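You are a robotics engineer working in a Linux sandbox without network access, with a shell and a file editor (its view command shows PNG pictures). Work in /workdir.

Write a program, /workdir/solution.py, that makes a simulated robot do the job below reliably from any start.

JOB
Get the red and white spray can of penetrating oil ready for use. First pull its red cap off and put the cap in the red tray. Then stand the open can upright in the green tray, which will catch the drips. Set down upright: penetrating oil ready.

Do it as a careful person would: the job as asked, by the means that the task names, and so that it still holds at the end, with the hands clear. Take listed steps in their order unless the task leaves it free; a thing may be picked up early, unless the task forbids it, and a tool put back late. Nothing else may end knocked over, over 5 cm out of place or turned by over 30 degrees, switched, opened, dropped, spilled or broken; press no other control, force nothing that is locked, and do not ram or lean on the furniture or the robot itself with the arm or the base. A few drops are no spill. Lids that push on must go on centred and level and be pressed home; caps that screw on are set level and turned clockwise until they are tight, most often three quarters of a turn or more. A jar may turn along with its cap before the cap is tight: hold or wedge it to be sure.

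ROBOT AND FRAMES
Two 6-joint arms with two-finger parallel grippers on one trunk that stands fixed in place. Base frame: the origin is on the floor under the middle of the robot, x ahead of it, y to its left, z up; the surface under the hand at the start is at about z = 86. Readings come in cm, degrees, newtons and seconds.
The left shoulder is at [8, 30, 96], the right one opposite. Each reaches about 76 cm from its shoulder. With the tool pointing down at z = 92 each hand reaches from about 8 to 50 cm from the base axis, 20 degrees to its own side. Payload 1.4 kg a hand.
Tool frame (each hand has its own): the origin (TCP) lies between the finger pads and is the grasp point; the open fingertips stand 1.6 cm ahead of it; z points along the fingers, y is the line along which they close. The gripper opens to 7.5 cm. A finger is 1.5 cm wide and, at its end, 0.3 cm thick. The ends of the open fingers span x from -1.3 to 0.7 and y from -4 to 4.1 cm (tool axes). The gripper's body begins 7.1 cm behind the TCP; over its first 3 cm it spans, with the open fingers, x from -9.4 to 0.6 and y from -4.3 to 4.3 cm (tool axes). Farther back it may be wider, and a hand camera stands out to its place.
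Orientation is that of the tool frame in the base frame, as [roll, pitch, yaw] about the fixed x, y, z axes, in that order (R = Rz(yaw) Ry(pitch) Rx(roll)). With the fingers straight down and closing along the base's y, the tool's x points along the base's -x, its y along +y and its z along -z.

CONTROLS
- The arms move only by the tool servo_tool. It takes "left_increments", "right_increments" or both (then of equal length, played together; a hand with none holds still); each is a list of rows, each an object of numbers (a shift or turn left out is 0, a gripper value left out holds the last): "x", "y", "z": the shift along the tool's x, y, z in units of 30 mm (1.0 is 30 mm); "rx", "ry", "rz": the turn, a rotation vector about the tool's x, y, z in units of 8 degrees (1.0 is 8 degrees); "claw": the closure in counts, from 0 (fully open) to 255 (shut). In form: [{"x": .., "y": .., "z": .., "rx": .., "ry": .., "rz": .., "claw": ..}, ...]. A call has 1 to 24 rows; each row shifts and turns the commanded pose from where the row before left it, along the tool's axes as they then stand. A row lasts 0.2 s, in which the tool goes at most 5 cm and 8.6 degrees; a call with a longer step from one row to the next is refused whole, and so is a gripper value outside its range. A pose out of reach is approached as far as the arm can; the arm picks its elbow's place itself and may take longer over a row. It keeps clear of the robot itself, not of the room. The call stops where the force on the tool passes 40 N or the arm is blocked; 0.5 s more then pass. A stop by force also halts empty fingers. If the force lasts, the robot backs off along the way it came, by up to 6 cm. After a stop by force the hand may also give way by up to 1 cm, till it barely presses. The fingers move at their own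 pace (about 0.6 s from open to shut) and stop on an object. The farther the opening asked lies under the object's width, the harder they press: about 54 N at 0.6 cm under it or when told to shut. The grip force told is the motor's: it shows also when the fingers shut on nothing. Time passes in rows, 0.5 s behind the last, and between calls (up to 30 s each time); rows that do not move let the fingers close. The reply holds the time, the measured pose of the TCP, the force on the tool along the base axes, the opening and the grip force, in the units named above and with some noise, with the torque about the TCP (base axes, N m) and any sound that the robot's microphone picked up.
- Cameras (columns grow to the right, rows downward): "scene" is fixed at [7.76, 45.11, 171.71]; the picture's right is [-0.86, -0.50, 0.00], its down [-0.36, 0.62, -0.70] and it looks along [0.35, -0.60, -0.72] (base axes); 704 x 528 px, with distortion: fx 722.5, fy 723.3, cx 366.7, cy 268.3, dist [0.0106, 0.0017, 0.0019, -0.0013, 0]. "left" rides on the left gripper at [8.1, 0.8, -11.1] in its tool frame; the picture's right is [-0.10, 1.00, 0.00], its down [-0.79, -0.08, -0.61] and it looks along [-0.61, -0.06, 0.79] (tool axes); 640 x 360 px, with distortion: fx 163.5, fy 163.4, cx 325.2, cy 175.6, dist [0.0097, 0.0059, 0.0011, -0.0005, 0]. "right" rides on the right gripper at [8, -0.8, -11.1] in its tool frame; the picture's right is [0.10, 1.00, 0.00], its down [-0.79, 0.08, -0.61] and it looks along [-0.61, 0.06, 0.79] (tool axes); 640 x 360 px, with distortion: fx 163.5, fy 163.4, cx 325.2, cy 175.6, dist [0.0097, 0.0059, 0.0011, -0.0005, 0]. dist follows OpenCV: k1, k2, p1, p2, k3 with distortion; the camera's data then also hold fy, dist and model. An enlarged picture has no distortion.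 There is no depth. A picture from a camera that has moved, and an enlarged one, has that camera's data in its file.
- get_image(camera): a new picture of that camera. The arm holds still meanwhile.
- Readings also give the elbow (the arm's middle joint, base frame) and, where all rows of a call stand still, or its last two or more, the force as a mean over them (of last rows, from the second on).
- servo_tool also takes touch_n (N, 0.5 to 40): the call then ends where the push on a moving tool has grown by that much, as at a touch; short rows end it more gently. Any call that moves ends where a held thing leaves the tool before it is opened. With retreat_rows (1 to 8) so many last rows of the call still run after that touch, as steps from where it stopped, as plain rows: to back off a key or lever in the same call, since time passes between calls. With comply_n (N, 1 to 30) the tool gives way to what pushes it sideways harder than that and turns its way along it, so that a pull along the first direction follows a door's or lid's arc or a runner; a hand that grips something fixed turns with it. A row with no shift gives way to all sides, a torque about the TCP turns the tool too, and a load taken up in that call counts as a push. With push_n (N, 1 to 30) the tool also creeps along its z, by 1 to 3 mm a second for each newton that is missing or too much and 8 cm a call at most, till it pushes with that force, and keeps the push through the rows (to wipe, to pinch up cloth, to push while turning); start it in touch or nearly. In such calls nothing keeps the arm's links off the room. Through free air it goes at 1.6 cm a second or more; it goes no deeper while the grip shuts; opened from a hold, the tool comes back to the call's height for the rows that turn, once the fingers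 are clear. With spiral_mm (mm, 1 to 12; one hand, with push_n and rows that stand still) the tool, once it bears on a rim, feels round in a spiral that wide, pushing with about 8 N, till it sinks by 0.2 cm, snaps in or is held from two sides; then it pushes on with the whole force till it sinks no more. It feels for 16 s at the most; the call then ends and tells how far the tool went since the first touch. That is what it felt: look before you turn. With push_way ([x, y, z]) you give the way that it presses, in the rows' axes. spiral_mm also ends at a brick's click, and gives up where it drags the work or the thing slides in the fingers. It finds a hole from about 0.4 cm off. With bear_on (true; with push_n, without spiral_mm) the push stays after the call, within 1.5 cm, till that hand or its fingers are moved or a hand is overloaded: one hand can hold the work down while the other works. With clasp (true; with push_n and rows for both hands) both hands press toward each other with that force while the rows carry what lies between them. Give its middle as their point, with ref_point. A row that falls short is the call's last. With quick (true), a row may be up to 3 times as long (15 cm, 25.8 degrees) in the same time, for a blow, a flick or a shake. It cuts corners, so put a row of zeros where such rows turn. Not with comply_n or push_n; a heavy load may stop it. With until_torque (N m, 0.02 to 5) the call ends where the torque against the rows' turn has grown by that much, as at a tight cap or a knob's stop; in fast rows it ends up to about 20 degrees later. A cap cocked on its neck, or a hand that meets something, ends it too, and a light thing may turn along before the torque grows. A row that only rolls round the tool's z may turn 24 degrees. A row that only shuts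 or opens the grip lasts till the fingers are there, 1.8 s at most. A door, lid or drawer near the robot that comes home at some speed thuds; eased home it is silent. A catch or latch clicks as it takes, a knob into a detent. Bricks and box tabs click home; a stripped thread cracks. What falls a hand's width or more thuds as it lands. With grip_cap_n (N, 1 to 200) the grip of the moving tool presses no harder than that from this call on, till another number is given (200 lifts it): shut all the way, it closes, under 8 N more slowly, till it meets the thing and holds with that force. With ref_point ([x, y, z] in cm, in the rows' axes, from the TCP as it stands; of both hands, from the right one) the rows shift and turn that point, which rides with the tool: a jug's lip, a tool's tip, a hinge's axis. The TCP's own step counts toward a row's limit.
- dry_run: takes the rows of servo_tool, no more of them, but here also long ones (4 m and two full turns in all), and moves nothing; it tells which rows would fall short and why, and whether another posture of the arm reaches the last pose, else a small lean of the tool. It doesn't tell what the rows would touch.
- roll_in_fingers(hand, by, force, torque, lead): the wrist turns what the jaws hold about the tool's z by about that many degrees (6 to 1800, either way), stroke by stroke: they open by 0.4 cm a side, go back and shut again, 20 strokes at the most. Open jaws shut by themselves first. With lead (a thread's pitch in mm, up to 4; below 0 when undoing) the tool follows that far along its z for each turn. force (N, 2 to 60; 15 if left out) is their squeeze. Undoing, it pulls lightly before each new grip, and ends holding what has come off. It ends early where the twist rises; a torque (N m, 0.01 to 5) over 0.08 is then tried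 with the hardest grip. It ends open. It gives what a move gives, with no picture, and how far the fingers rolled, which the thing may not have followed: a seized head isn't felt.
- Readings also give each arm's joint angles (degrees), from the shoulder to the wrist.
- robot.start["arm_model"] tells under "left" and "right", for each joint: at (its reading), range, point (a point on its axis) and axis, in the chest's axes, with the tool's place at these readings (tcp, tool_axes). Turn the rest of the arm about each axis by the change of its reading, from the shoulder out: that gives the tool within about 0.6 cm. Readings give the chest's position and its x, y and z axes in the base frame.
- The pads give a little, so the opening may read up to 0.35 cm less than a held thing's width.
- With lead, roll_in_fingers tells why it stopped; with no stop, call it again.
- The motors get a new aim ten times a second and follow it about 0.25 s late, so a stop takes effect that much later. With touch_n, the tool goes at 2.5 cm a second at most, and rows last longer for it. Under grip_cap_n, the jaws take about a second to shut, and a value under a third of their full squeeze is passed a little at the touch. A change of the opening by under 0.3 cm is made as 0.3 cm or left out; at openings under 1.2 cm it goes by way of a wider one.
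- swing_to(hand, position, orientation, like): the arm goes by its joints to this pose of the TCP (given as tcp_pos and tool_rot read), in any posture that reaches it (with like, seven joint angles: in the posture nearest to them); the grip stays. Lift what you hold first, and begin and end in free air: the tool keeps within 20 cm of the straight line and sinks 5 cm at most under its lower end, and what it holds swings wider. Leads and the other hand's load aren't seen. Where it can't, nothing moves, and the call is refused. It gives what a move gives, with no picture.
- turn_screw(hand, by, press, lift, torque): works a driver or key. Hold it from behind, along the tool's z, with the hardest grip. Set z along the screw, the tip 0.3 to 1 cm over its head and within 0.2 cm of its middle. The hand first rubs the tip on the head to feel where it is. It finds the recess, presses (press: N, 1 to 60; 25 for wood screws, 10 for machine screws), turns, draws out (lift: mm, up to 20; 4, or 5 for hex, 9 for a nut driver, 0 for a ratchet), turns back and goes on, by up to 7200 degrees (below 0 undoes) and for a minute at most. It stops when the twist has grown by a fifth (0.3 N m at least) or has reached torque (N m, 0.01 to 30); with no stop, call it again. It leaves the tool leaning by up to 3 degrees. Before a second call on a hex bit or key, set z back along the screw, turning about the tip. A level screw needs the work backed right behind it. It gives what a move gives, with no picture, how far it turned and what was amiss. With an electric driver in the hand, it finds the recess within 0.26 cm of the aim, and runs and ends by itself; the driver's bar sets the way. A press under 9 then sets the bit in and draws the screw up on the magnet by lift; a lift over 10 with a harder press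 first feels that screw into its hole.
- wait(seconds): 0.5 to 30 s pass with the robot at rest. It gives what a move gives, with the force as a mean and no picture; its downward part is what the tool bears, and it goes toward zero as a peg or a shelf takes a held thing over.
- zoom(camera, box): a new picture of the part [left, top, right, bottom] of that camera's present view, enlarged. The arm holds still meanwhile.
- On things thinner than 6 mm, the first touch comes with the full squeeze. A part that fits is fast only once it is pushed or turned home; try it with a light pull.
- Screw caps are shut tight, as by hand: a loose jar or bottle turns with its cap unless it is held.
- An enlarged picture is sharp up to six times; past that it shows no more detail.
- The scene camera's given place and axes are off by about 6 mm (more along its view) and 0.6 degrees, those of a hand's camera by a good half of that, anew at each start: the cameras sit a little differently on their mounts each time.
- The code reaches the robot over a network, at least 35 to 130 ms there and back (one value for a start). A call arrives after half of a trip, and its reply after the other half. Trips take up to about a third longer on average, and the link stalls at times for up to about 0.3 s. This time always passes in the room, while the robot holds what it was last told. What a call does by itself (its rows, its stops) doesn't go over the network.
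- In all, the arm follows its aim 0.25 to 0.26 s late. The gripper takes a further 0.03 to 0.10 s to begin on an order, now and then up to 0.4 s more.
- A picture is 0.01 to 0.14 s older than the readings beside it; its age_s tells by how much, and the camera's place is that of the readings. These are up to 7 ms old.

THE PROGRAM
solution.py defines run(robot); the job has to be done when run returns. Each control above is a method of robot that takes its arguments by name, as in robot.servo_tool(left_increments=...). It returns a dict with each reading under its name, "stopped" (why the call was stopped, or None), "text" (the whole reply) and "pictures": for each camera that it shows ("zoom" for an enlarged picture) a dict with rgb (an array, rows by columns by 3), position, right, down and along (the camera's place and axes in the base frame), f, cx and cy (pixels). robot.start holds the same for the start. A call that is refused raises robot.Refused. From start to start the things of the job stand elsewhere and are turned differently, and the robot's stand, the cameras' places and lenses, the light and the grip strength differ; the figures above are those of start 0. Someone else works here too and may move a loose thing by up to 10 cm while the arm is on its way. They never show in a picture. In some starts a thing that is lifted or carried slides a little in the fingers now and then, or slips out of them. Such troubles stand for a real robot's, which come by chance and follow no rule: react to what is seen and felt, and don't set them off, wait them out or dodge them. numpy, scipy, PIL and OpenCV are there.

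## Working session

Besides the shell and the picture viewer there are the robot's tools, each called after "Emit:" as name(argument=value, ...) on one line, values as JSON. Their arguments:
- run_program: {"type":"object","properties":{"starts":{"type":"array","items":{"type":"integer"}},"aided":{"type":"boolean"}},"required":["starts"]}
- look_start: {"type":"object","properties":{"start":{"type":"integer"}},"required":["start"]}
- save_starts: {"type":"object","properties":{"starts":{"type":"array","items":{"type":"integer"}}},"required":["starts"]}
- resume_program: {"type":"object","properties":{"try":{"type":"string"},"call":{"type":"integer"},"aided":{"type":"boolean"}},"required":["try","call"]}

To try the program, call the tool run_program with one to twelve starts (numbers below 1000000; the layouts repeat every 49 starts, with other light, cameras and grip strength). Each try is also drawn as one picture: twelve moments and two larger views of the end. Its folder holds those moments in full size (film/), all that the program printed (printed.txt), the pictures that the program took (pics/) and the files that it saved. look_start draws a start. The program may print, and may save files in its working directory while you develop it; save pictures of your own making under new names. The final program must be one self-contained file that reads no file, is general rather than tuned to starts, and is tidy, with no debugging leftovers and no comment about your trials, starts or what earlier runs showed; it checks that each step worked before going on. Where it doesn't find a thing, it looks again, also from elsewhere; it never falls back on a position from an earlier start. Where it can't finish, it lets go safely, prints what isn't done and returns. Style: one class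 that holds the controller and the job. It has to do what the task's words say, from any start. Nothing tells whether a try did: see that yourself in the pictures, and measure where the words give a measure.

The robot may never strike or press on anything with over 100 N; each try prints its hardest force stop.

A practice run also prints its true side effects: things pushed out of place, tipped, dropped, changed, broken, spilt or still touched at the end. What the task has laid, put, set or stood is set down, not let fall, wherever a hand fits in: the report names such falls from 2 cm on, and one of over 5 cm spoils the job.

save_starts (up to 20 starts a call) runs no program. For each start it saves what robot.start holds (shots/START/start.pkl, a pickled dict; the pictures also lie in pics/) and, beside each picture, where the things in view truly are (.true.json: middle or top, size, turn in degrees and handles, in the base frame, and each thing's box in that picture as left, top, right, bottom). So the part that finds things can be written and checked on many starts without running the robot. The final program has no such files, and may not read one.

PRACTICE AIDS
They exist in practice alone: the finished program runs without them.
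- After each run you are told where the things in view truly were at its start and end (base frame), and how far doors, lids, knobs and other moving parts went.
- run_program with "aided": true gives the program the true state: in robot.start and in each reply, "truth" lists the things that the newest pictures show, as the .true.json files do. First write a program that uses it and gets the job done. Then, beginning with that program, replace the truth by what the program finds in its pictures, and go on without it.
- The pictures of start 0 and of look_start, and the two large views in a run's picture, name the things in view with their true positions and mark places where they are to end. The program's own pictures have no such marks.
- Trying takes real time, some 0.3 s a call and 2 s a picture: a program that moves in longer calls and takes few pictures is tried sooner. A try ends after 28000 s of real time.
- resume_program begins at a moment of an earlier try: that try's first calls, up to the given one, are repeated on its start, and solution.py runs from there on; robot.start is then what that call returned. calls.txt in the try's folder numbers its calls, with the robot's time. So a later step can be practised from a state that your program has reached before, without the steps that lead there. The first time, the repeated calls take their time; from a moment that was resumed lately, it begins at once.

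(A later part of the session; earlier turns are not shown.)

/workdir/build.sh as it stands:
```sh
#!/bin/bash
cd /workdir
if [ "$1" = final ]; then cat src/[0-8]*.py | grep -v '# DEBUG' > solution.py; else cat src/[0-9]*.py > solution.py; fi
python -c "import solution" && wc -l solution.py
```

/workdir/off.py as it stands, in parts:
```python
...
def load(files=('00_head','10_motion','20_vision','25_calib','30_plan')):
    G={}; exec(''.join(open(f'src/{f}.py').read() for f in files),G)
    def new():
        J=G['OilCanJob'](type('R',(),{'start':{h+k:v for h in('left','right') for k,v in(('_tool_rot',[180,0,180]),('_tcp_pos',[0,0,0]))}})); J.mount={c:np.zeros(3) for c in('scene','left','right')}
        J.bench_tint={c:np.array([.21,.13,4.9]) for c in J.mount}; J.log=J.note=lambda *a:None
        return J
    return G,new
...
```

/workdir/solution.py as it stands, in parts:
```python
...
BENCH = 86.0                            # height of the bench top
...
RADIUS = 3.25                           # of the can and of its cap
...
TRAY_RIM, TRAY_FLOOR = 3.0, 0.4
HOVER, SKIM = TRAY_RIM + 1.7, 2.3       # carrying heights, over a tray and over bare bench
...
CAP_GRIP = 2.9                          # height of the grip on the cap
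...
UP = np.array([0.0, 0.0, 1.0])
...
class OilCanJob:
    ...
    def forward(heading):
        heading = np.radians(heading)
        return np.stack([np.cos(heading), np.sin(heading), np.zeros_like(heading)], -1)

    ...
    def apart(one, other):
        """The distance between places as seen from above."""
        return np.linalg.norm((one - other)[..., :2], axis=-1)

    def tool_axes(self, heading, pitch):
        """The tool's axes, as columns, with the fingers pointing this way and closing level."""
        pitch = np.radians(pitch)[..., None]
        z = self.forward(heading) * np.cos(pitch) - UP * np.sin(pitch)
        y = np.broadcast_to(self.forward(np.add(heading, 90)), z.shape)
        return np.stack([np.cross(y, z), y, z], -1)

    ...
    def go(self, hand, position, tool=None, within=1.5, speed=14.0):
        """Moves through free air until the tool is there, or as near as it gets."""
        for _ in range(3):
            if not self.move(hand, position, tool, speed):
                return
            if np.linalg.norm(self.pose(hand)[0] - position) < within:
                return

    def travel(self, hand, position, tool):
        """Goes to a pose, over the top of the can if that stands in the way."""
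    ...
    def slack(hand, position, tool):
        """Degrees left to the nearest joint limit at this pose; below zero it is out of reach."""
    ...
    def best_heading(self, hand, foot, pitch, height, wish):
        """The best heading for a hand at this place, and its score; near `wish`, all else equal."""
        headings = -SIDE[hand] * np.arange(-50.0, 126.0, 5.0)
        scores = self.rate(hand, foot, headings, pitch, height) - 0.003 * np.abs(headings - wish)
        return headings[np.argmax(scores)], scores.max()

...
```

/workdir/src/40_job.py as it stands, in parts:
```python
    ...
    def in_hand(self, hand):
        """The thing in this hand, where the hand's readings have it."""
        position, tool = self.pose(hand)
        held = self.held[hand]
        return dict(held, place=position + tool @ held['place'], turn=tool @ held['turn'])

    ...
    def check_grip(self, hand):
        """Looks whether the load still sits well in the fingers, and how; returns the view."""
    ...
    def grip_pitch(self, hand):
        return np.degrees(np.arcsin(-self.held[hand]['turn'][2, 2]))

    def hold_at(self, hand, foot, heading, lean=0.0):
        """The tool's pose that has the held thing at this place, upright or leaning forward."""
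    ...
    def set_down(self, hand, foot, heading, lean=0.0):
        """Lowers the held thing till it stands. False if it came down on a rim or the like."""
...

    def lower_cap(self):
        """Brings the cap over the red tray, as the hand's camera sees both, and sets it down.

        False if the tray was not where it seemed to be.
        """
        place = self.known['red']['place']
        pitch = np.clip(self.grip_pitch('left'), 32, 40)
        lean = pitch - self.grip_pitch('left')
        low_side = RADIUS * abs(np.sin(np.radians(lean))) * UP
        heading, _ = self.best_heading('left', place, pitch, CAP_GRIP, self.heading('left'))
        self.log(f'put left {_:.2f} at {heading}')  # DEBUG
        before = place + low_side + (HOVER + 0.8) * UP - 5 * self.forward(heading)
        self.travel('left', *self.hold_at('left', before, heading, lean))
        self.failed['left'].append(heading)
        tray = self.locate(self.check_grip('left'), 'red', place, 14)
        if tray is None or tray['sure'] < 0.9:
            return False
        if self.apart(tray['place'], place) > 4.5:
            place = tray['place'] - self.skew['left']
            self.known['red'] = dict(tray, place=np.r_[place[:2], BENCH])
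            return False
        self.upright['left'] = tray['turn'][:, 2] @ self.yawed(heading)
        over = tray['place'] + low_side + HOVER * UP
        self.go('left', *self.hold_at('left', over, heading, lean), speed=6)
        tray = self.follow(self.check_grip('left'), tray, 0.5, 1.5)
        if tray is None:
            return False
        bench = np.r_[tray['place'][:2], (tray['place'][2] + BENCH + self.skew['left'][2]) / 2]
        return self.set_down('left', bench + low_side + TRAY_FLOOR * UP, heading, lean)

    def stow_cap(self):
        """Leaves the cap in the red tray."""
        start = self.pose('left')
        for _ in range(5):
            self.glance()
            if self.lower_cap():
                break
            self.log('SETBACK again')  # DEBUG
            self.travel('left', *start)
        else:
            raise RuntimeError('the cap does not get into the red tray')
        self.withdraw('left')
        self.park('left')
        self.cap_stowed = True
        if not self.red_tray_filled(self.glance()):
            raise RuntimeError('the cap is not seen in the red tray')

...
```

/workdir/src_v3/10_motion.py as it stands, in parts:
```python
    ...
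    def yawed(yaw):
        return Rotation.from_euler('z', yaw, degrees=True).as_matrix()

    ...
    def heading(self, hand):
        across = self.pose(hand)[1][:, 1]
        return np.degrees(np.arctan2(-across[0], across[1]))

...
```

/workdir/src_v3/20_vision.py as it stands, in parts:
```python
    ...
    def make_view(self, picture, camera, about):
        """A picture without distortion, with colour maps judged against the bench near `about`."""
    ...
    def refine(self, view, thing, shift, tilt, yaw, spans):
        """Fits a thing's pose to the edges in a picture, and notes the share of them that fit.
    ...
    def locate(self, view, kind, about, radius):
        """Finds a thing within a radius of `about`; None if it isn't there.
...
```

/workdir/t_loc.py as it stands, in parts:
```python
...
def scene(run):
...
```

```bash
cd /workdir && ls -d runs/*_start36 runs/*_start120 runs/*_start22 runs/*_start21 2>/dev/null; for d in runs/*_start36 runs/*_start120 runs/*_start22; do echo $d; grep -A12 'put left' $d/log.txt 2>/dev/null | cut -c1-200; done; python - <<'E'
import glob,json,numpy as np,os
import solution as S
J=S.OilCanJob
class R: start={}
j=J(R())
rows=[]
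for d in glob.glob('shots/*'):
    s=int(os.path.basename(d))
    f=glob.glob(d+'/pics/*scene.true.json') or glob.glob(d+'/*scene.true.json')
    if not f: continue
    T=json.load(open(f[0]))
    T=T if isinstance(T,list) else T.get('things',T)
    for t in T:
        if t['name']=='red reject tray':
            p=np.r_[t['centre'][:2],86.]
            hs=np.arange(-100.,50,5)
            sl=[j.slack('left',p+[0,0,z],j.tool_axes(hs,pi)).max() for z,pi in((3.3,32),(8,32),(3.3,29))]
            rows.append((sl[0],s,p[:2],np.round(sl,1)))
for r in sorted(rows,key=lambda r:r[0])[:12]: print(r[1:])
print(len(rows))
E
```

```text
runs/007_start22
runs/009_start22
runs/010_start22
runs/011_start22
runs/014_start22
runs/015_start22
runs/016_start22
runs/019_start21
runs/022_start36
runs/028_start120
runs/022_start36
 112.5 put left -0.04 at -10.0
 116.4 c96 l [65.66 22.67 94.74] h-10 p32 r-1 e[-0.25  0.44 -0.12] L[ 0.41 -0.12  0.7 ] F[-10.   2.  -1.] gap 6.49 g17  
 116.4   #34 left cap [65.84 22.54 91.66] up [4.3 0.5] seen 1.00 score None err 
 116.4 grip left: red 1.00 moved [-0.04 -0.04  0.01]
 116.4   #34 left red [72.8  22.55 84.27] up [3.8 2.3] seen 0.81 score 0.98 err 
 119.0 c98 l [72.96 22.41 92.63] h-10 p35 r-3 e[ 0.2 -0.3  0.3] L[0.21 0.18 0.4 ] F[-18.   2.  -2.] gap 6.49 g17  
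 119.0   #35 left cap [73.02 22.27 89.57] up [8.5 1.5] seen 0.85 score None err 
 119.0 grip left: red 1.00 moved [-0.02  0.01  0.03]
 119.0   #35 left red [72.89 22.42 84.92] up [3.4 1.9] seen 0.33 score None err 
 120.5 c100 l [72.89 22.69 91.75] h-10 p35 r-3 e[0.04 0.1  0.32] L[0.17 0.08 0.08] F[1. 0. 2.] gap 6.49 g17  
 121.8 c101 l [72.74 22.74 89.88] h-9 p36 r-3 e[-0.11  0.15 -0.67] L[ 0.28 -0.07  0.75] F[ 2. -0.  1.] gap 6.49 g17  
 123.2 c102 l [73.02 22.64 89.42] h-10 p35 r-3 e[0.17 0.05 0.74] L[ 0.11 -0.12  0.01] F[-3.  1.  1.] gap 6.49 g17  
 124.6 c103 l [73.42 22.7  88.86] h-10 p34 r-3 e[0.57 0.11 0.64] L[-0.46 -0.23 -0.63] F[ 9. -0.  2.] gap 6.49 g16  
runs/028_start120
runs/007_start22
runs/009_start22
runs/010_start22
runs/011_start22
runs/014_start22
runs/015_start22
  90.4 put left 0.39 at -10.0
  93.7 c77 l [66.19 22.48 95.22] h-11 p34 r1 e[-0.93  0.45  0.49] L[0.36 0.04 0.31] F[-5.  1.  0.] gap 6.5 g33  
  93.7   #24 left cap [66.34 22.47 92.22] up [ 5.2 -2.1] seen 0.91 score None err [ 0.24 -0.33  0.02] tilt 3
  93.7 grip left: red 1.00 moved [ 0.04 -0.06 -0.04]
  93.7   #24 left red [73.61 21.43 85.79] up [-0. -1.] seen 0.88 score 0.93 err [ 1.01 -0.27 -0.21]
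  96.2 c79 l [73.77 21.43 94.25] h-10 p31 r1 e[0.34 0.02 0.53] L[ 0.02  0.02 -0.23] F[-6.  1. -0.] gap 6.5 g33  
  96.2   #25 left cap [74.07 21.39 91.24] up [ 2.1 -0.9] seen 0.99 score None err [ 0.27 -0.41  0.04] tilt 1
  96.2 grip left: red 1.00 moved [ 0.07 -0.05 -0.05]
  96.2   #25 left red [72.99 21.22 85.98] up [-0.  -0.8] seen 0.77 score None err [ 0.39 -0.48 -0.02]
  97.7 c81 l [72.7  21.23 89.81] h-10 p34 r1 e[-0.1   0.03 -1.8 ] L[ 0.12 -0.02  1.57] F[ 9. -1.  0.] gap 6.5 g32  
  98.9 c82 l [72.85 21.19 91.57] h-10 p32 r1 e[ 0.05 -0.01 -0.04] L[ 0.08 -0.01  1.61] F[10. -1.  0.] gap 6.5 g33  
 100.0 c83 l [72.78 21.18 90.8 ] h-10 p32 r1 e[-0.02 -0.02  0.39] L[0.1  0.01 1.22] F[9. 0. 0.] gap 6.5 g33  
 102.0 c84 l [72.9  21.12 89.5 ] h-10 p32 r1 L[-0.1   0.08 -0.7 ] F[1. 0. 2.] gap 6.5 g33  
runs/016_start22
  89.5 put left -0.21 at -10.0
  92.9 c77 l [66.08 22.52 95.2 ] h-11 p33 r2 e[-0.81  0.47  0.62] L[0.28 0.02 0.25] F[3. 0. 0.] gap 6.5 g32  
  92.9   #24 left cap [66.59 22.48 92.34] up [ 3.7 -2.2] seen 0.94 score None err [ 0.29 -0.32  0.04] tilt 3
  92.9 grip left: red 0.99 moved [ 0.16 -0.07 -0.06]
  92.9   #24 left red [73.61 21.41 85.85] up [-0.1 -0.8] seen 0.95 score 1.0 err [ 1.01 -0.29 -0.15]
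  95.4 c79 l [73.49 21.45 93.81] h-10 p31 r1 e[0.26 0.02 0.19] L[ 0.02 -0.    0.05] F[-9.  1. -2.] gap 6.5 g33  
  95.4   #25 left cap [73.98 21.36 90.93] up [ 3.2 -0.4] seen 0.99 score None err [ 0.28 -0.34  0.03] tilt 2
  95.4 grip left: red 1.00 moved [ 0.09 -0.05 -0.09]
  95.4   #25 left red [73.06 21.26 85.98] up [-0.1 -0.7] seen 0.84 score None err [ 0.46 -0.44 -0.02]
  97.1 c81 l [72.47 21.41 89.65] h-10 p34 r1 e[-0.2   0.12 -1.8 ] L[ 0.22 -0.12  1.86] F[ 7. -2. -1.] gap 6.5 g33  
  98.3 c82 l [72.71 21.24 91.37] h-10 p32 r1 e[ 0.04 -0.05 -0.08] L[ 0.18 -0.08  1.94] F[ 7. -1. -1.] gap 6.5 g32  
  99.5 c83 l [72.65 21.25 90.54] h-10 p32 r1 e[-0.02 -0.04  0.29] L[ 0.21 -0.04  1.65] F[ 8.  0. -0.] gap 6.5 g33  
 101.7 c84 l [72.72 21.25 89.32] h-10 p32 r1 L[-0.05  0.04 -0.78] F[-2.  1.  2.] gap 6.5 g32  
(22, array([72.6, 21.7]), array([14.3,  9.6, 18.3]))
(36, array([72.1, 22.4]), array([16.6, 11.8, 20.6]))
(21, array([66.4, 20.6]), array([37.7, 32.4, 41.8]))
(35, array([35.4, 20.8]), array([37.8, 43. , 36. ]))
(16, array([37.9, 13.4]), array([45.6, 49.2, 43. ]))
(34, array([39.1, 16.1]), array([45.8, 49.4, 43.1]))
(29, array([40.9, 24.2]), array([46.9, 49. , 41.1]))
(6, array([43.4, 26.7]), array([48. , 52.2, 44.8]))
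(37, array([36.9,  5.8]), array([51. , 54.4, 46.4]))
(2, array([46.9, 31.5]), array([51.5, 56.8, 49.2]))
(10, array([45.2, 20.1]), array([52.6, 54.9, 48.3]))
(28, array([46.1, 21.9]), array([52.6, 56.5, 49.3]))
40
```

```bash
cd /workdir && cat > t_hover.py <<'E'
import pickle,glob,sys,numpy as np,solution as S
np.set_printoptions(precision=2,suppress=True,linewidth=200)
class R: start={}
class J(S.OilCanJob):
    def log(s,t): pass
    def note(s,*a): pass
def true(e,name):
    t=[t for t in e['truth'] or [] if t['name']==name]
    return (np.array(t[0]['centre'])-[0,0,t[0]['size'][2]/2],t[0]) if t else (None,None)
def cases(pats):
  for pat in pats:
    for d in sorted(glob.glob('runs/'+pat)):
        try: P=pickle.load(open(d+'/log.pkl','rb'))
        except: continue
        for i,e in enumerate(P):
            ks=[k for k,_ in e['fits']]
            if e['cam']=='left' and 'red' in ks and 'cap' in ks and e['truth']:
                red=[f for k,f in e['fits'] if k=='red'][-1]
                if red['score'] is not None: continue
                prev=[f for k,f in P[i-1]['fits'] if k=='red']
                if not prev: continue
                cap=[f for k,f in e['fits'] if k=='cap'][-1]
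                tc,_=true(e,'lid'); tt,T=true(e,'red reject tray')
                if tc is None or tt is None: continue
                j=J(R()); j.now=e['read']; j.mount['left']=e['mount']
                j.upright['left']=prev[-1]['turn'][:,2]@j.yawed(j.heading('left'))
                j.make_view(P[i-1]['pic'],'left',e['about'])
                v=j.make_view(e['pic'],'left',e['about'])
                yield d,i,j,v,dict(prev[-1],kind='red'),cap,tt-tc,T
if __name__=='__main__':
  for d,i,j,v,prev,cap,rel,T in cases(sys.argv[1:]):
    out=[]
    yaw=lambda t:np.degrees(np.arctan2(t['turn'][1,0],t['turn'][0,0]))
    for name,t in (('f.5',j.refine(v,prev,.5,1.5,4,(.9,.5,.35))),('wide',j.refine(v,prev,1.5,2,4,(2.5,1.5,1.,.6,.35))),('loc',j.locate(v,'red',prev['place'],5))):
        out.append(f'{name} '+(f'{t["place"]-cap["place"]-rel} s{t["seen"]:.2f} y{(yaw(t)-yaw(prev)+45)%90-45:.0f}' if t else 'none'))
    print(d[5:],i,' | '.join(out))
E
python t_hover.py '039*' '021*' '036*' '016*'
```

```text
039_start18411 26 f.5 [ 0.9   0.88 -0.37] s0.53 y-1 | wide [ 0.2   0.4  -0.21] s0.76 y3 | loc [ 0.2   0.4  -0.21] s0.75 y3
039_start18411 31 f.5 [ 0.53  1.92 -1.04] s0.01 y-0 | wide [ 1.14  1.35 -0.43] s0.48 y-1 | loc [ 1.14  0.74 -0.43] s0.59 y1
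039_start18411 34 f.5 [ 1.98  1.84 -1.74] s0.01 y-0 | wide [ 1.33  0.57 -0.35] s0.39 y-2 | loc [ 0.06  0.15 -0.17] s0.62 y0
039_start18411 37 f.5 [ 1.37  1.73 -1.35] s0.01 y-0 | wide [0.37 0.19 0.04] s0.64 y-1 | loc [0.38 0.77 0.06] s0.67 y-2
039_start18411 40 f.5 [ 1.23  1.43 -1.  ] s0.18 y0 | wide [-0.05 -0.13  0.11] s0.74 y-3 | loc [-0.01 -0.22 -0.29] s0.72 y-2
039_start18411 53 f.5 [ 2.16  1.02 -1.44] s0.33 y-1 | wide [ 0.07  0.35 -0.48] s0.65 y0 | loc [ 0.05  0.35 -0.48] s0.65 y1
021_start0 26 f.5 [ 0.16 -0.03 -0.02] s0.65 y0 | wide [ 0.16 -0.03 -0.02] s0.65 y0 | loc [ 0.16 -0.03 -0.02] s0.65 y0
021_start1 29 f.5 [-0.12  0.14  0.09] s0.79 y-1 | wide [-0.1   0.12  0.08] s0.79 y-1 | loc [-0.09  0.11  0.07] s0.79 y-1
021_start10 24 f.5 [0.15 0.15 0.06] s0.73 y-1 | wide [0.15 0.14 0.06] s0.73 y-1 | loc [0.16 0.13 0.06] s0.73 y-1
021_start18 38 f.5 [-0.3  -0.35 -0.21] s0.59 y-1 | wide [-0.3  -0.36 -0.22] s0.59 y-2 | loc [-0.11 -1.07 -0.34] s0.59 y-3
021_start28 26 f.5 [-0.33 -0.24 -0.51] s0.67 y-0 | wide [-0.33 -0.24 -0.5 ] s0.67 y0 | loc [-0.33 -0.24 -0.48] s0.67 y0
021_start29 28 f.5 [ 0.08 -0.02 -0.08] s0.88 y0 | wide [ 0.08 -0.01 -0.08] s0.90 y0 | loc [ 0.06 -0.   -0.08] s0.90 y0
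021_start30 27 f.5 [ 0.56 -0.3  -0.19] s0.70 y1 | wide [ 0.56 -0.3  -0.19] s0.70 y1 | loc [ 0.56 -0.29 -0.18] s0.73 y1
021_start31 25 f.5 [-0.07  0.   -0.07] s0.64 y0 | wide [-0.08  0.01 -0.06] s0.64 y0 | loc [-0.13  0.05 -0.03] s0.69 y0
021_start4 25 f.5 [-0.23 -0.1  -0.05] s0.61 y-0 | wide [-0.23 -0.09 -0.05] s0.61 y-1 | loc [-0.24 -0.09 -0.04] s0.62 y-0
021_start6 26 f.5 [-0.35 -0.17 -0.05] s0.93 y-1 | wide [-0.35 -0.17 -0.05] s0.93 y-1 | loc [-0.35 -0.17 -0.05] s0.93 y-1
021_start7 27 f.5 [-0.12 -0.39 -0.12] s0.71 y-0 | wide [-0.15 -0.37 -0.11] s0.72 y1 | loc [-0.2  -0.33 -0.1 ] s0.76 y1
021_start8 25 f.5 [ 0.27 -0.4  -0.02] s0.87 y-1 | wide [ 0.24 -0.52 -0.08] s0.85 y-0 | loc [ 0.24 -0.53 -0.09] s0.85 y-0
036_start11525 24 f.5 [0.12 0.05 0.07] s0.73 y-0 | wide [0.13 0.03 0.06] s0.75 y-0 | loc [0.14 0.01 0.06] s0.77 y-0
036_start32 20 f.5 [ 0.06 -0.27 -0.21] s0.50 y0 | wide [-0.02 -0.61 -0.32] s0.48 y1 | loc [ 0.29 -0.68 -0.24] s0.56 y-1
036_start41 26 f.5 [-0.17 -0.17 -0.14] s0.57 y-1 | wide [-0.17 -0.16 -0.14] s0.56 y-0 | loc [-0.18 -0.14 -0.13] s0.57 y-0
016_start22 25 f.5 [ 0.18 -0.1  -0.05] s0.81 y-1 | wide [ 0.17 -0.1  -0.04] s0.81 y-1 | loc [ 0.16 -0.1  -0.04] s0.82 y-1
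```

```bash
cd /workdir && python - <<'E'
import solution as S,numpy as np
class R: start={}
j=S.OilCanJob(R())
for p,h,pi in (([72.91,22.3,93.6],-30,34),([73.17,22.62,92.46],-30,34),([71.9,23,93.4],-10,41),([72.2,22.2,89.8],-10,42),([74.1,22.3,92.4],-20,34),([74.59,22.87,91.42],-10,31),([72.8,22.5,92.5],-10,32),([68,22.5,95.5],-10,34)):
    print(p,h,pi,j.slack('left',np.array(p),j.tool_axes(float(h),float(pi))).round(1))
import pickle
P=pickle.load(open('runs/039_start18411/log.pkl','rb'))
for i in (25,26,30,31,33,34,36,37,39,40,52,53): print(i,P[i]['read']['left_joint angles'],[(t['centre'],t.get('turn'),t.get('tilt')) for t in P[i]['truth'] if t['name']=='lid'])
print([t for t in P[26]['truth'] if t['name']=='lid'])
E
```

```text
[72.91, 22.3, 93.6] -30 34 0.6
[73.17, 22.62, 92.46] -30 34 0.9
[71.9, 23, 93.4] -10 41 -0.4
[72.2, 22.2, 89.8] -10 42 0.7
[74.1, 22.3, 92.4] -20 34 1.2
[74.59, 22.87, 91.42] -10 31 6.5
[72.8, 22.5, 92.5] -10 32 10.8
[68, 22.5, 95.5] -10 34 22.2
25 [5.8, 40.9, 0.0, 71.2, 12.0, 85.8, -3.2] [([66.5, 22.5, 95.7], None, 2)]
26 [4.4, 60.9, 0.0, 41.6, 21.2, 84.6, -0.6] [([73.2, 23.8, 92.4], None, 4)]
30 [8.5, 42.4, 0.0, 68.3, 12.4, 94.9, 5.9] [([67.3, 21.3, 96.2], None, 4)]
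31 [6.1, 65.0, 0.0, 31.7, 30.0, 93.9, 6.4] [([73.4, 24.5, 92.0], None, 6)]
33 [2.4, 46.9, 0.0, 57.7, 22.4, 73.8, -9.4] [([67.8, 23.2, 96.3], None, 2)]
34 [3.4, 72.5, 0.0, 18.0, 35.0, 75.4, -8.0] [([74.8, 23.9, 91.7], None, 2)]
36 [11.6, 44.2, 0.0, 64.0, 16.7, 106.2, 13.3] [([67.2, 20.8, 96.5], None, 4)]
37 [9.8, 68.9, 0.0, 25.0, 33.0, 106.7, 10.8] [([73.8, 23.7, 91.7], None, 1)]
39 [0.7, 47.9, 0.0, 56.8, 23.9, 65.9, -20.1] [([67.7, 23.7, 95.9], None, 3)]
40 [2.1, 71.7, 0.0, 17.5, 38.7, 67.2, -16.5] [([73.8, 23.8, 92.5], None, 2)]
52 [5.0, 52.9, 0.0, 44.4, 33.8, 84.2, -2.2] [([68.6, 23.2, 96.0], None, 4)]
53 [4.9, 69.2, 0.0, 16.9, 44.9, 84.4, -1.6] [([72.3, 24.2, 93.8], None, 4)]
[{'name': 'lid', 'centre': [73.2, 23.8, 92.4], 'size': [6.6, 6.6, 4.6], 'yaw': -12.0, 'tilt': 4, 'foot_top_z': [89.8, 94.9]}]
```

```bash
cd /workdir && rm -rf src_v4 && cp -r src src_v4 && python - <<'E'
import re
p='src/40_job.py'; s=open(p).read()
a=s.index("    def lower_cap(self):"); b=s.index("    def stow_cap(self):")
new='''    def centre_cap(self, tray, offset, heading, lean):
        """Steers the cap over the red tray by the hand's camera; the tray as last seen, or None."""
        for _ in range(4):
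            over = self.hold_at('left', tray['place'] + offset, heading, lean)
            self.go('left', *over, 1.0, speed=6)
            view = self.check_grip('left')
            near = self.refine(view, tray, 0.5, 1.5, 4, (0.9, 0.5, 0.35))
            wide = self.locate(view, 'red', tray['place'], 5)   # a stretched arm strays farther
            tray = wide if wide and wide['seen'] > near['seen'] + 0.1 else near
            self.note(view, tray, None)  # DEBUG
            self.log(f'centre near {near["seen"]:.2f} wide {wide and round(wide["seen"], 2)} off {self.in_hand("left")["place"] - tray["place"]}')  # DEBUG
            if tray['seen'] < 0.2:
                break
            if self.apart(tray['place'], self.in_hand('left')['place']) < 1.0:
                return tray
        return None

    def lower_cap(self):
        """Brings the cap over the red tray and sets it down. False if it has to be tried anew."""
        place, options = self.known['red']['place'], []
        for pitch in (np.clip(self.grip_pitch('left'), 32, 40), 29.0):  # flat, it reaches farther
            heading, score = self.best_heading('left', place, pitch, CAP_GRIP, self.heading('left'))
            options.append((score - 0.1 * (pitch < 32), heading, pitch - self.grip_pitch('left')))
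        _, heading, lean = max(options)
        self.log(f'put left {_:.2f} at {heading} lean {lean:.0f} pitch {lean + self.grip_pitch("left"):.0f}')  # DEBUG
        low_side = RADIUS * abs(np.sin(np.radians(lean))) * UP
        offset = low_side + (HOVER + 0.6) * UP
        before = place + offset - 5 * self.forward(heading)
        self.travel('left', *self.hold_at('left', before, heading, lean))
        self.failed['left'].append(heading)
        tray = self.locate(self.check_grip('left'), 'red', place, 14)
        if tray is None or tray['sure'] < 0.9:
            return False
        if self.apart(tray['place'], place) > 4.5:
            place = tray['place'] - self.skew['left']
            self.known['red'] = dict(tray, place=np.r_[place[:2], BENCH])
            return False
        self.upright['left'] = tray['turn'][:, 2] @ self.yawed(heading)
        tray = self.centre_cap(tray, offset, heading, lean)
        if tray is None:
            return False
        bench = np.r_[tray['place'][:2], (tray['place'][2] + BENCH + self.skew['left'][2]) / 2]
        return self.set_down('left', bench + low_side + TRAY_FLOOR * UP, heading, lean)

'''
open(p,'w').write(s[:a]+new+s[b:])
E
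./build.sh; python - <<'E'
import glob,json,numpy as np,os
import solution as S
class R: start={}
j=S.OilCanJob(R())
# which pitch is chosen on each saved layout
import pickle
for d in sorted(glob.glob('shots/*'),key=lambda d:int(os.path.basename(d))):
    f=glob.glob(d+'/pics/*scene.true.json')
    T=json.load(open(f[0])); T=T if isinstance(T,list) else T.get('things',T)
    g=lambda n:[t for t in T if t['name']==n]
    if not(g('red reject tray') and g('green pass tray') and g('penetrating oil can')): continue
    mk=lambda t:{'place':np.r_[t['centre'][:2],86.],'turn':j.yawed(t.get('yaw',0))}
    j.known={'red':mk(g('red reject tray')[0]),'green':mk(g('green pass tray')[0]),'can':{'place':np.array([48.,0,86])}}
    j.clutter=np.zeros((101,101))
    o=[j.best_heading('left',j.known['red']['place'],p,2.9,-85) for p in (33.,29.)]
    if o[1][1]-o[0][1]>0.02: print(d,j.known['red']['place'],np.round(o,2).tolist())
E
```

```text
1187 solution.py
shots/22 [72.6 21.7 86. ] [[-10.0, -0.42], [-10.0, -0.13]]
shots/36 [72.1 22.4 86. ] [[-10.0, -0.31], [-10.0, -0.02]]
```

Emit:
run_program(starts=[18411,22,36,21], aided=true)

```text
start 18411: the program ran to its end; ended at 160 s after 124 calls; force stops 0; side effects: none; picture: runs/040_start18411/film.png
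truly, at the start (base frame, cm): penetrating oil can middle [48.1, -2.8, 94.1], turned -100.0 degrees; reject tray top [72.1, 22.4, 86.4], turned -43.0 degrees; good tray top [62.1, -21.1, 86.4], turned -11.0 degrees; green pass tray middle [62.1, -21.1, 87.5], turned -11.0 degrees; lid middle [48.1, -2.8, 101.3], turned -100.0 degrees; red reject tray middle [72.1, 22.4, 87.5], turned -43.0 degrees; pliers middle [75.3, -33.2, 86.8], turned -80.0 degrees; hex key middle [76.0, -10.0, 86.2], turned -82.0 degrees; insulating tape middle [77.0, -46.0, 86.9], turned -90.0 degrees; scorched ring middle [76.0, 11.0, 86.3], turned -90.0 degrees; socket screw middle [73.5, 2.9, 86.5], turned -102.0 degrees; yellow clip tray middle [80.0, 47.0, 87.5], turned -90.0 degrees; spanner middle [82.0, -14.0, 86.4], turned -94.0 degrees
truly, at the end (base frame, cm): penetrating oil can middle [62.5, -21.3, 94.5], turned -119.0 degrees; reject tray top [72.6, 22.7, 86.4], turned -43.0 degrees; good tray top [62.2, -21.0, 86.4], turned -12.0 degrees; green pass tray middle [62.2, -21.0, 87.5], turned -12.0 degrees
truly, parts that move: clip feeder switch turns from -22 (shut) to 22 (open) degrees: -22 at the start, -22 to -22 on the way, -22 at the end; throttle knob turns from -90 (shut) to 90 (open) degrees: 90 at the start, 90 to 90 on the way, 90 at the end; gauge plunger slides from 0 (shut) to 40 (open) mm: -0 at the start, -0 to -0 on the way, -0 at the end; parts scale tare button slides from 0 (shut) to 2 (open) mm: -0 at the start, -0 to -0 on the way, -0 at the end
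Penetrating oil ready.

start 22: the program ran to its end; ended at 168 s after 141 calls; force stops 0; side effects: none; picture: runs/040_start22/film.png
truly, at the start (base frame, cm): penetrating oil can middle [64.6, 8.6, 94.1], turned -163.0 degrees; reject tray top [72.6, 21.7, 86.4], turned 47.0 degrees; good tray top [60.0, -15.5, 86.4], turned 72.0 degrees; green pass tray middle [60.0, -15.5, 87.5], turned 72.0 degrees; red reject tray middle [72.6, 21.7, 87.5], turned 47.0 degrees; lid middle [64.6, 8.6, 101.3], turned -163.0 degrees; pliers middle [85.3, -33.2, 86.8], turned -80.0 degrees
truly, at the end (base frame, cm): penetrating oil can middle [60.1, -18.2, 94.5], turned -152.0 degrees; reject tray top [72.8, 21.6, 86.4], turned 47.0 degrees; good tray top [59.7, -18.1, 86.4], turned 82.0 degrees; green pass tray middle [59.7, -18.1, 87.5], turned 82.0 degrees
Penetrating oil ready.

start 36: the program ran to its end; ended at 203 s after 166 calls; force stops 0; side effects: none; picture: runs/040_start36/film.png
truly, at the start (base frame, cm): penetrating oil can middle [48.1, -2.8, 94.1], turned -100.0 degrees; reject tray top [72.1, 22.4, 86.4], turned -43.0 degrees; good tray top [62.1, -21.1, 86.4], turned -11.0 degrees; green pass tray middle [62.1, -21.1, 87.5], turned -11.0 degrees; lid middle [48.1, -2.8, 101.3], turned -100.0 degrees; red reject tray middle [72.1, 22.4, 87.5], turned -43.0 degrees; pliers middle [75.3, -33.2, 86.8], turned -80.0 degrees; hex key middle [76.0, -10.0, 86.2], turned -82.0 degrees; insulating tape middle [77.0, -46.0, 86.9], turned -90.0 degrees; scorched ring middle [76.0, 11.0, 86.3], turned -90.0 degrees; spring clip middle [78.2, 44.8, 86.6], turned 88.0 degrees; spring clip middle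 [76.4, 49.5, 86.6], turned 91.0 degrees; spring clip middle [80.0, 45.0, 86.6], turned -92.0 degrees; spring clip middle [78.2, 49.5, 86.6], turned -89.0 degrees; socket screw middle [73.5, 2.9, 86.5], turned -102.0 degrees; yellow clip tray middle [80.0, 47.0, 87.5], turned -90.0 degrees
truly, at the end (base frame, cm): penetrating oil can middle [61.7, -20.8, 94.5], turned -117.0 degrees; reject tray top [72.3, 22.6, 86.4], turned -43.0 degrees; green pass tray middle [62.3, -20.9, 87.5], turned -12.0 degrees
truly, parts that move: throttle knob turns from -90 (shut) to 90 (open) degrees: 90 at the start, 90 to 90 on the way, 90 at the end; gauge plunger slides from 0 (shut) to 40 (open) mm: -0 at the start, -0 to -0 on the way, -0 at the end
Setback: the load has slid in the right hand.
Penetrating oil ready.

start 21: the program ran to its end; ended at 148 s after 119 calls; force stops 0; side effects: none; picture: runs/040_start21/film.png
truly, at the start (base frame, cm): penetrating oil can middle [60.8, -5.2, 94.1], turned 144.0 degrees; reject tray top [66.4, 20.6, 86.4], turned 171.0 degrees; good tray top [44.6, -6.8, 86.4], turned -3.0 degrees; green pass tray middle [44.6, -6.8, 87.5], turned -3.0 degrees; red reject tray middle [66.4, 20.6, 87.5], turned 171.0 degrees; pliers middle [70.3, -33.2, 86.8], turned -80.0 degrees; lid middle [60.8, -5.2, 101.3], turned 144.0 degrees; spring clip middle [71.5, 44.6, 86.6], turned -85.0 degrees; hex key middle [71.0, -10.0, 86.2], turned -82.0 degrees; insulating tape middle [72.0, -46.0, 86.9], turned -90.0 degrees; spring clip middle [73.2, 44.8, 86.6], turned 88.0 degrees; scorched ring middle [71.0, 11.0, 86.3], turned -90.0 degrees; spring clip middle [71.4, 49.5, 86.6], turned 91.0 degrees; spring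 clip middle [75.0, 45.0, 86.6], turned -92.0 degrees; spring clip middle [73.2, 49.5, 86.6], turned -89.0 degrees; yellow clip tray middle [75.0, 47.0, 87.5], turned -90.0 degrees
truly, at the end (base frame, cm): penetrating oil can middle [44.6, -6.4, 94.5], turned 151.0 degrees; reject tray top [66.9, 20.5, 86.4], turned 171.0 degrees; good tray top [44.8, -6.6, 86.4], turned -4.0 degrees; green pass tray middle [44.8, -6.6, 87.5], turned -4.0 degrees
truly, parts that move: throttle knob turns from -90 (shut) to 90 (open) degrees: 90 at the start, 90 to 90 on the way, 90 at the end
Penetrating oil ready.
```

```bash
cd /workdir; for s in 18411 22 36 21; do echo == $s; awk '/put left/{f=1} f{print} /filled/{if(f)exit}' runs/040_start$s/log.txt | grep -v 'scene\|grip left' | cut -c1-170; done
```

```text
== 18411
  91.9 put left -0.22 at -10.0 lean 1 pitch 29
  96.2 c73 l [66.58 23.   94.58] h-11 p32 r0 e[-0.96 -0.05  0.23] L[0.53 0.37 0.57] F[-6.  1.  0.] gap 6.5 g19  
  96.2   #23 left cap [66.9  22.97 91.58] up [ 2.8 -0.8] seen 0.99 score None err [ 0.9   0.27 -1.22] tilt 1
  96.2   #23 left red [72.97 22.91 84.21] up [3.6 1.9] seen 0.79 score 0.93 err [ 0.87  0.51 -1.79]
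  98.7 c75 l [73.03 23.2  93.02] h-9 p31 r-2 e[0.25 0.13 0.46] L[0.29 0.24 0.11] F[-8. -0. -1.] gap 6.5 g19  
  98.7   #24 left cap [73.37 23.03 90.  ] up [2.5 1.4] seen 0.91 score None err [ 0.77 -0.07 -1.  ] tilt 2
  98.7   #24 left red [73.32 22.83 84.73] up [3.3 0.2] seen 0.79 score 0.98 err [ 1.22  0.43 -1.27]
  98.7   #24 left red [73.32 22.83 84.73] up [3.3 0.2] seen 0.79 score None err [ 1.22  0.43 -1.27]
  98.7 centre near 0.68 wide 0.79 off [-0.03  0.24  5.33]
 100.5 c77 l [73.22 23.04 92.03] h-10 p32 r-3 e[0.09 0.05 0.21] L[ 0.19  0.19 -0.1 ] F[-4.  0. -0.] gap 6.5 g19  
 101.9 c78 l [73.21 23.12 91.  ] h-10 p32 r-3 e[0.08 0.13 0.17] L[ 0.11  0.06 -0.27] F[-1. -1.  1.] gap 6.5 g19  
 103.4 c79 l [73.06 23.14 89.43] h-10 p33 r-3 e[-0.07  0.15 -0.37] L[ 0.18 -0.09  0.1 ] F[-4. -0.  1.] gap 6.5 g19  
 104.8 c80 l [73.26 23.05 88.72] h-10 p32 r-3 e[0.13 0.06 0.49] L[ 0.05 -0.15 -0.39] F[-1.  1.  1.] gap 6.5 g19  
 106.3 c81 l [73.62 23.14 88.32] h-10 p30 r-2 e[0.49 0.15 0.8 ] L[-0.44 -0.3  -1.19] F[4. 0. 3.] gap 6.5 g19  
 107.8 c82 l [73.62 23.06 88.29] h-10 p30 r-2 e[0.49 0.07 1.17] L[-0.93 -0.37 -2.36] F[1. 0. 4.] gap 6.5 g18  
 109.3 c83 l [73.68 23.13 88.36] h-10 p30 r-2 L[-0.06 -0.07 -0.07] F[-2.  0.  2.] gap 6.5 g19  
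 109.3 set down error [ 0.67  0.15 -0.11]
 109.3 tipped 0.20 0.08 0.09 0.00 0.00
 110.9 c85 l [73.71 23.06 88.37] h-10 p30 r-2 F[1. 1. 2.] gap 7.49 g0  
 112.4 c86 l [72.99 23.13 88.7 ] h-10 p32 r-2 e[-0.23 -0.02 -1.87] F[ 5. -0. -2.] gap 7.49 g0  
 113.8 c87 l [73.08 23.14 90.33] h-10 p31 r-2 e[-0.14 -0.01 -0.24] F[ 3. -1. -1.] gap 7.49 g0  
 115.5 c88 l [70.33 23.54 92.01] h-10 p30 r-2 e[ 0.07 -0.12  0.44] F[ 7. -0. -0.] gap 7.49 g0  
 117.0 c89 l [63.89 24.71 95.22] h-10 p29 r-0 e[ 0.03 -0.07  0.35] F[ 5. -1. -0.] gap 7.49 g0  
 120.8 c90 l [ 25.84  32.12 103.72] h0 p44 r0 e[-0.16  0.12 -0.28] F[ 1. -2. -2.] gap 7.49 g0  
 120.8 filled 0.26
== 22
  99.7 put left -0.10 at -10.0 lean 2 pitch 29
 103.2 c83 l [65.99 22.56 94.72] h-11 p28 r3 e[-0.92  0.53  0.36] L[ 0.48 -0.21  0.36] F[-5.  1. -0.] gap 6.53 g19  
 103.2   #24 left cap [66.25 22.63 91.66] up [ 0.2 -2.4] seen 0.93 score None err [ 0.45 -0.27  0.06] tilt 2
 103.2   #24 left red [73.84 21.36 85.81] up [-0.5 -0.6] seen 0.90 score 1.0 err [ 1.24 -0.34 -0.19]
 105.6 c85 l [73.98 21.36 94.79] h-10 p28 r1 e[ 0.44 -0.02  0.62] L[ 0.04 -0.19 -0.25] F[ 4.  0. -0.] gap 6.53 g18  
 105.6   #25 left cap [74.26 21.32 91.74] up [-0.1 -0.5] seen 1.00 score None err [ 0.36 -0.48  0.14]
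 105.6   #25 left red [73.   21.22 86.08] up [-0.1 -0.6] seen 0.70 score 0.96 err [ 0.4  -0.48  0.08]
 105.6   #25 left red [73.   21.22 86.08] up [-0.1 -0.6] seen 0.70 score None err [ 0.4  -0.48  0.08]
 105.6 centre near 0.58 wide 0.7 off [1.32 0.12 5.76]
 107.0 c87 l [72.62 21.41 92.47] h-10 p30 r1 e[-0.09  0.17 -1.97] L[ 0.13 -0.36  1.72] F[ 8. -1. -0.] gap 6.53 g19  
 108.2 c88 l [72.78 21.24 94.25] h-10 p29 r1 e[ 0.07  0.   -0.19] L[ 0.06 -0.37  1.9 ] F[ 7. -0. -0.] gap 6.53 g18  
 108.2   #26 left cap [72.99 21.2  91.18] up [ 1. -1.] seen 0.99 score None err [ 0.39 -0.4   0.18] tilt 1
 108.2   #26 left red [73.24 21.24 86.11] up [-0.5 -0.6] seen 0.82 score 1.0 err [ 0.64 -0.46  0.11]
 108.2   #26 left red [73.24 21.24 86.11] up [-0.4 -0.5] seen 0.81 score None err [ 0.64 -0.46  0.11]
 108.2 centre near 0.81 wide 0.82 off [-0.17 -0.02  5.17]
 109.8 c90 l [72.95 21.24 94.23] h-10 p28 r1 e[ 0.01 -0.02  1.18] L[ 0.05 -0.35  0.72] F[10. -1.  1.] gap 6.53 g19  
 111.2 c91 l [72.94 21.2  93.79] h-10 p28 r1 e[-0.   -0.06  0.76] L[ 0.06 -0.29 -0.04] F[-4.  1.  0.] gap 6.53 g19  
 112.5 c92 l [72.94 21.23 92.83] h-10 p28 r1 e[-0.   -0.03  0.24] L[ 0.06 -0.27 -0.28] F[-8.  0.  1.] gap 6.53 g18  
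 113.9 c93 l [73.03 21.27 91.98] h-10 p28 r1 e[0.09 0.01 0.35] L[-0.03 -0.28 -0.63] F[1. 0. 2.] gap 6.53 g18  
 115.3 c94 l [72.95 21.24 90.87] h-10 p29 r1 e[ 0.01 -0.02  0.09] L[-0.04 -0.26 -0.72] F[1. 0. 1.] gap 6.53 g18  
 116.7 c95 l [72.94 21.21 89.62] h-10 p29 r1 e[-0.   -0.05 -0.05] L[-0.03 -0.21 -0.67] F[3. 1. 2.] gap 6.53 g18  
 118.1 c96 l [73.31 21.15 89.53] h-10 p27 r1 e[ 0.37 -0.11  1.11] L[-0.4  -0.1  -1.78] F[ 4. -0.  3.] gap 6.53 g19  
 119.3 c97 l [73.34 21.33 89.63] h-10 p27 r1 L[-0.03 -0.18 -0.1 ] F[-2.  1. -1.] gap 6.53 g18  
 119.3 set down error [0.48 0.06 0.09]
 119.3 tipped 0.13 0.00 0.00 0.00 0.00
 120.6 c99 l [73.31 21.21 89.6 ] h-10 p27 r1 F[1. 1. 2.] gap 7.49 g0  
 122.0 c100 l [72.76 21.27 90.48] h-10 p28 r1 e[-0.06 -0.03 -1.32] F[-1. -0. -2.] gap 7.49 g0  
 123.1 c101 l [72.69 21.21 91.41] h-10 p28 r1 e[-0.13 -0.09 -0.39] F[ 9. -0. -2.] gap 7.49 g0  
 124.9 c102 l [69.92 21.78 93.19] h-10 p27 r1 e[ 0.06 -0.03  0.39] F[ 5. -1. -0.] gap 7.49 g0  
 126.3 c103 l [63.47 22.89 96.34] h-10 p26 r1 e[ 0.01 -0.05  0.24] F[ 5. -0. -1.] gap 7.49 g0  
 130.2 c104 l [ 25.95  32.28 103.88] h0 p45 r-0 e[-0.05  0.28 -0.12] F[ 1. -3. -2.] gap 7.49 g0  
 130.2 filled 0.38
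== 36
 127.3 put left 0.08 at -10.0 lean 2 pitch 29
 131.2 c108 l [65.33 22.62 93.91] h-11 p30 r-2 e[-0.38  0.39 -0.18] L[ 0.43 -0.1   0.32] F[-4.  1.  0.] gap 6.44 g16  
 131.2   #35 left cap [65.72 22.48 91.16] up [2.2 1.8] seen 1.00 score None err [ 0.82 -0.12 -1.24] tilt 2
 131.2   #35 left red [72.99 22.54 84.18] up [3.2 1.6] seen 0.87 score 0.94 err [ 0.89  0.14 -1.82]
 133.6 c110 l [73.   22.14 92.67] h-10 p31 r-2 e[ 0.31 -0.55  0.39] L[ 0.12  0.46 -0.07] F[-8.  0. -1.] gap 6.44 g17  
 133.6   #36 left cap [73.42 21.97 89.53] up [2.4 1.9] seen 0.96 score None err [ 0.92  0.07 -1.07] tilt 3
 133.6   #36 left red [74.09 23.34 84.58] up [2.6 1.4] seen 0.78 score 0.97 err [ 1.99  0.94 -1.42]
 133.6   #36 left red [72.68 23.07 84.9 ] up [3.6 1.6] seen 0.70 score None err [ 0.58  0.67 -1.1 ]
 133.6 centre near 0.70 wide 0.78 off [ 0.74 -1.11  4.63]
 135.0 c112 l [72.35 23.24 93.44] h-9 p34 r-2 e[-0.06  0.02 -0.03] L[ 0.18  0.43 -0.05] F[-9.  1. -1.] gap 6.44 g17  
 135.0   #37 left cap [72.55 23.08 90.29] up [4.9 1.9] seen 0.97 score None err [ 0.45 -0.22 -0.91] tilt 3
 135.0   #37 left red [73.23 22.63 84.8 ] up [3.1 1.2] seen 0.79 score 1.0 err [ 1.13  0.23 -1.2 ]
 135.0   #37 left red [73.23 22.63 84.8 ] up [3.1 1.2] seen 0.79 score None err [ 1.13  0.23 -1.2 ]
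 135.0 centre near 0.67 wide 0.79 off [-0.62  0.46  5.48]
 136.6 c114 l [72.96 23.   92.32] h-10 p34 r-2 e[0.   0.23 0.08] L[ 0.17  0.2  -0.13] F[ 6. -2.  1.] gap 6.44 g17  
 137.9 c115 l [73.01 22.91 91.12] h-10 p34 r-2 e[0.05 0.14 0.  ] L[ 0.12  0.06 -0.13] F[2. 0. 1.] gap 6.44 g17  
 139.3 c116 l [73.18 22.82 90.48] h-10 p33 r-2 e[0.22 0.05 0.56] L[-0.1   0.01 -0.69] F[ 0. -0.  1.] gap 6.44 g17  
 140.7 c117 l [72.78 22.89 88.67] h-10 p34 r-2 e[-0.18  0.12 -0.61] L[ 0.07 -0.11 -0.08] F[-7.  1.  0.] gap 6.44 g17  
 142.0 c118 l [73.27 22.81 88.52] h-10 p32 r-2 e[0.31 0.04 1.05] L[-0.24 -0.15 -1.13] F[2. 1. 2.] gap 6.44 g17  
 143.2 c119 l [73.28 22.85 88.61] h-10 p32 r-2 L[-0.01 -0.04 -0.09] F[3. 0. 1.] gap 6.44 g17  
 143.2 set down error [ 0.4   0.09 -0.27]
 143.2 tipped 0.74 0.00 0.10 0.09 0.10
 144.7 c121 l [73.28 22.84 88.59] h-10 p32 r-2 F[-0. -0.  0.] gap 7.5 g0  
 146.0 c122 l [72.77 22.9  89.14] h-10 p33 r-2 e[-0.02 -0.02 -1.65] F[ 5. -1. -1.] gap 7.5 g0  
 147.4 c123 l [72.53 22.97 90.55] h-10 p33 r-2 e[-0.26  0.05 -0.24] F[ 5. -1. -2.] gap 7.5 g0  
 148.9 c124 l [69.92 23.38 92.2 ] h-10 p32 r-2 e[ 0.09 -0.05  0.41] F[ 6. -1. -0.] gap 7.5 g0  
 150.3 c125 l [63.6  24.22 95.48] h-10 p31 r-0 e[ 0.18 -0.31  0.39] F[10. -2.  0.] gap 7.5 g0  
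 154.1 c126 l [ 25.81  32.14 103.75] h1 p45 r0 e[-0.19  0.14 -0.25] F[ 1. -2. -3.] gap 7.5 g0  
 154.1 filled 0.81
== 21
  88.0 put left 0.27 at -30.0 lean 0 pitch 35
  91.0 c73 l [62.29 24.   94.04] h-31 p35 r-2 e[-0.32  0.13  0.14] L[ 0.08  0.13 -0.29] F[-5.  1. -1.] gap 6.45 g18  
  91.0   #25 left cap [62.9  23.49 90.82] up [1.  2.4] seen 0.87 score None err [ 0.7  -0.41 -1.18] tilt 4
  91.0   #25 left red [66.85 19.59 84.22] up [ 1.3 -1. ] seen 0.68 score 0.81 err [ 0.45 -1.01 -1.78]
  93.2 c75 l [66.67 19.99 93.14] h-30 p37 r1 e[0.42 0.09 0.37] L[-0.33  0.04 -0.66] F[-1.  1.  0.] gap 6.45 g18  
  93.2   #26 left cap [67.3  19.67 89.84] up [ 0.5 -1.1] seen 0.87 score None err [ 0.7  -0.13 -1.16] tilt 4
  93.2   #26 left red [66.57 20.18 84.6 ] up [ 0.6 -1.6] seen 0.75 score 0.88 err [ 0.17 -0.42 -1.4 ]
  93.2   #26 left red [66.57 20.18 84.58] up [ 0.6 -1.4] seen 0.75 score None err [ 0.17 -0.42 -1.42]
  93.2 centre near 0.75 wide 0.75 off [ 0.73 -0.49  5.31]
  94.8 c77 l [66.09 20.21 91.63] h-30 p37 r0 e[ 0.11 -0.28 -0.31] L[-0.45  0.32 -0.35] F[1. 0. 1.] gap 6.45 g18  
  96.2 c78 l [65.85 20.44 90.46] h-30 p37 r0 e[-0.13 -0.05  0.03] L[-0.32  0.37 -0.38] F[ 4. -1.  1.] gap 6.45 g18  
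  97.7 c79 l [66.1  20.63 89.96] h-30 p37 r1 e[0.12 0.14 0.7 ] L[-0.44  0.23 -1.08] F[ 2. -1.  3.] gap 6.45 g18  
  99.1 c80 l [66.   20.56 88.98] h-30 p37 r1 e[0.02 0.07 0.22] L[-0.47  0.16 -1.3 ] F[0. 0. 1.] gap 6.45 g18  
 100.5 c81 l [66.34 20.49 88.62] h-30 p36 r1 e[0.36 0.   0.84] L[-0.83  0.16 -2.14] F[-6. -0.  3.] gap 6.45 g18  
 101.9 c82 l [66.72 20.51 88.49] h-30 p35 r1 e[0.74 0.02 1.07] L[-1.58  0.14 -3.21] F[-4.  0.  5.] gap 6.45 g18  
 103.5 c83 l [67.15 20.38 89.13] h-30 p35 r1 L[-0.43  0.13 -0.64] F[-2.  0. -1.] gap 6.45 g18  
 103.5 set down error [ 1.31 -0.13  0.45]
 103.5 tipped 0.94 0.00 0.05 0.07 0.07
 105.1 c85 l [67.15 20.39 89.11] h-30 p35 r1 F[-2.  0.  0.] gap 7.5 g0  
 106.5 c86 l [66.62 20.57 89.46] h-30 p36 r1 e[-0.1  -0.07 -1.85] F[ 1. -1. -2.] gap 7.5 g0  
 107.9 c87 l [66.69 20.63 91.73] h-30 p35 r2 e[-0.03 -0.01  0.42] F[ 5. -0. -1.] gap 7.5 g0  
 109.5 c88 l [64.29 22.22 92.61] h-30 p34 r1 e[0.17 0.07 0.3 ] F[ 6. -1. -0.] gap 7.5 g0  
 110.9 c89 l [58.92 25.43 96.04] h-30 p34 r1 e[0.41 0.01 0.43] F[ 6. -1.  0.] gap 7.5 g0  
 114.3 c90 l [ 25.64  32.53 103.86] h-0 p45 r-0 e[-0.36  0.53 -0.14] F[ 1. -1. -2.] gap 7.5 g0  
 114.3 filled 0.42
```

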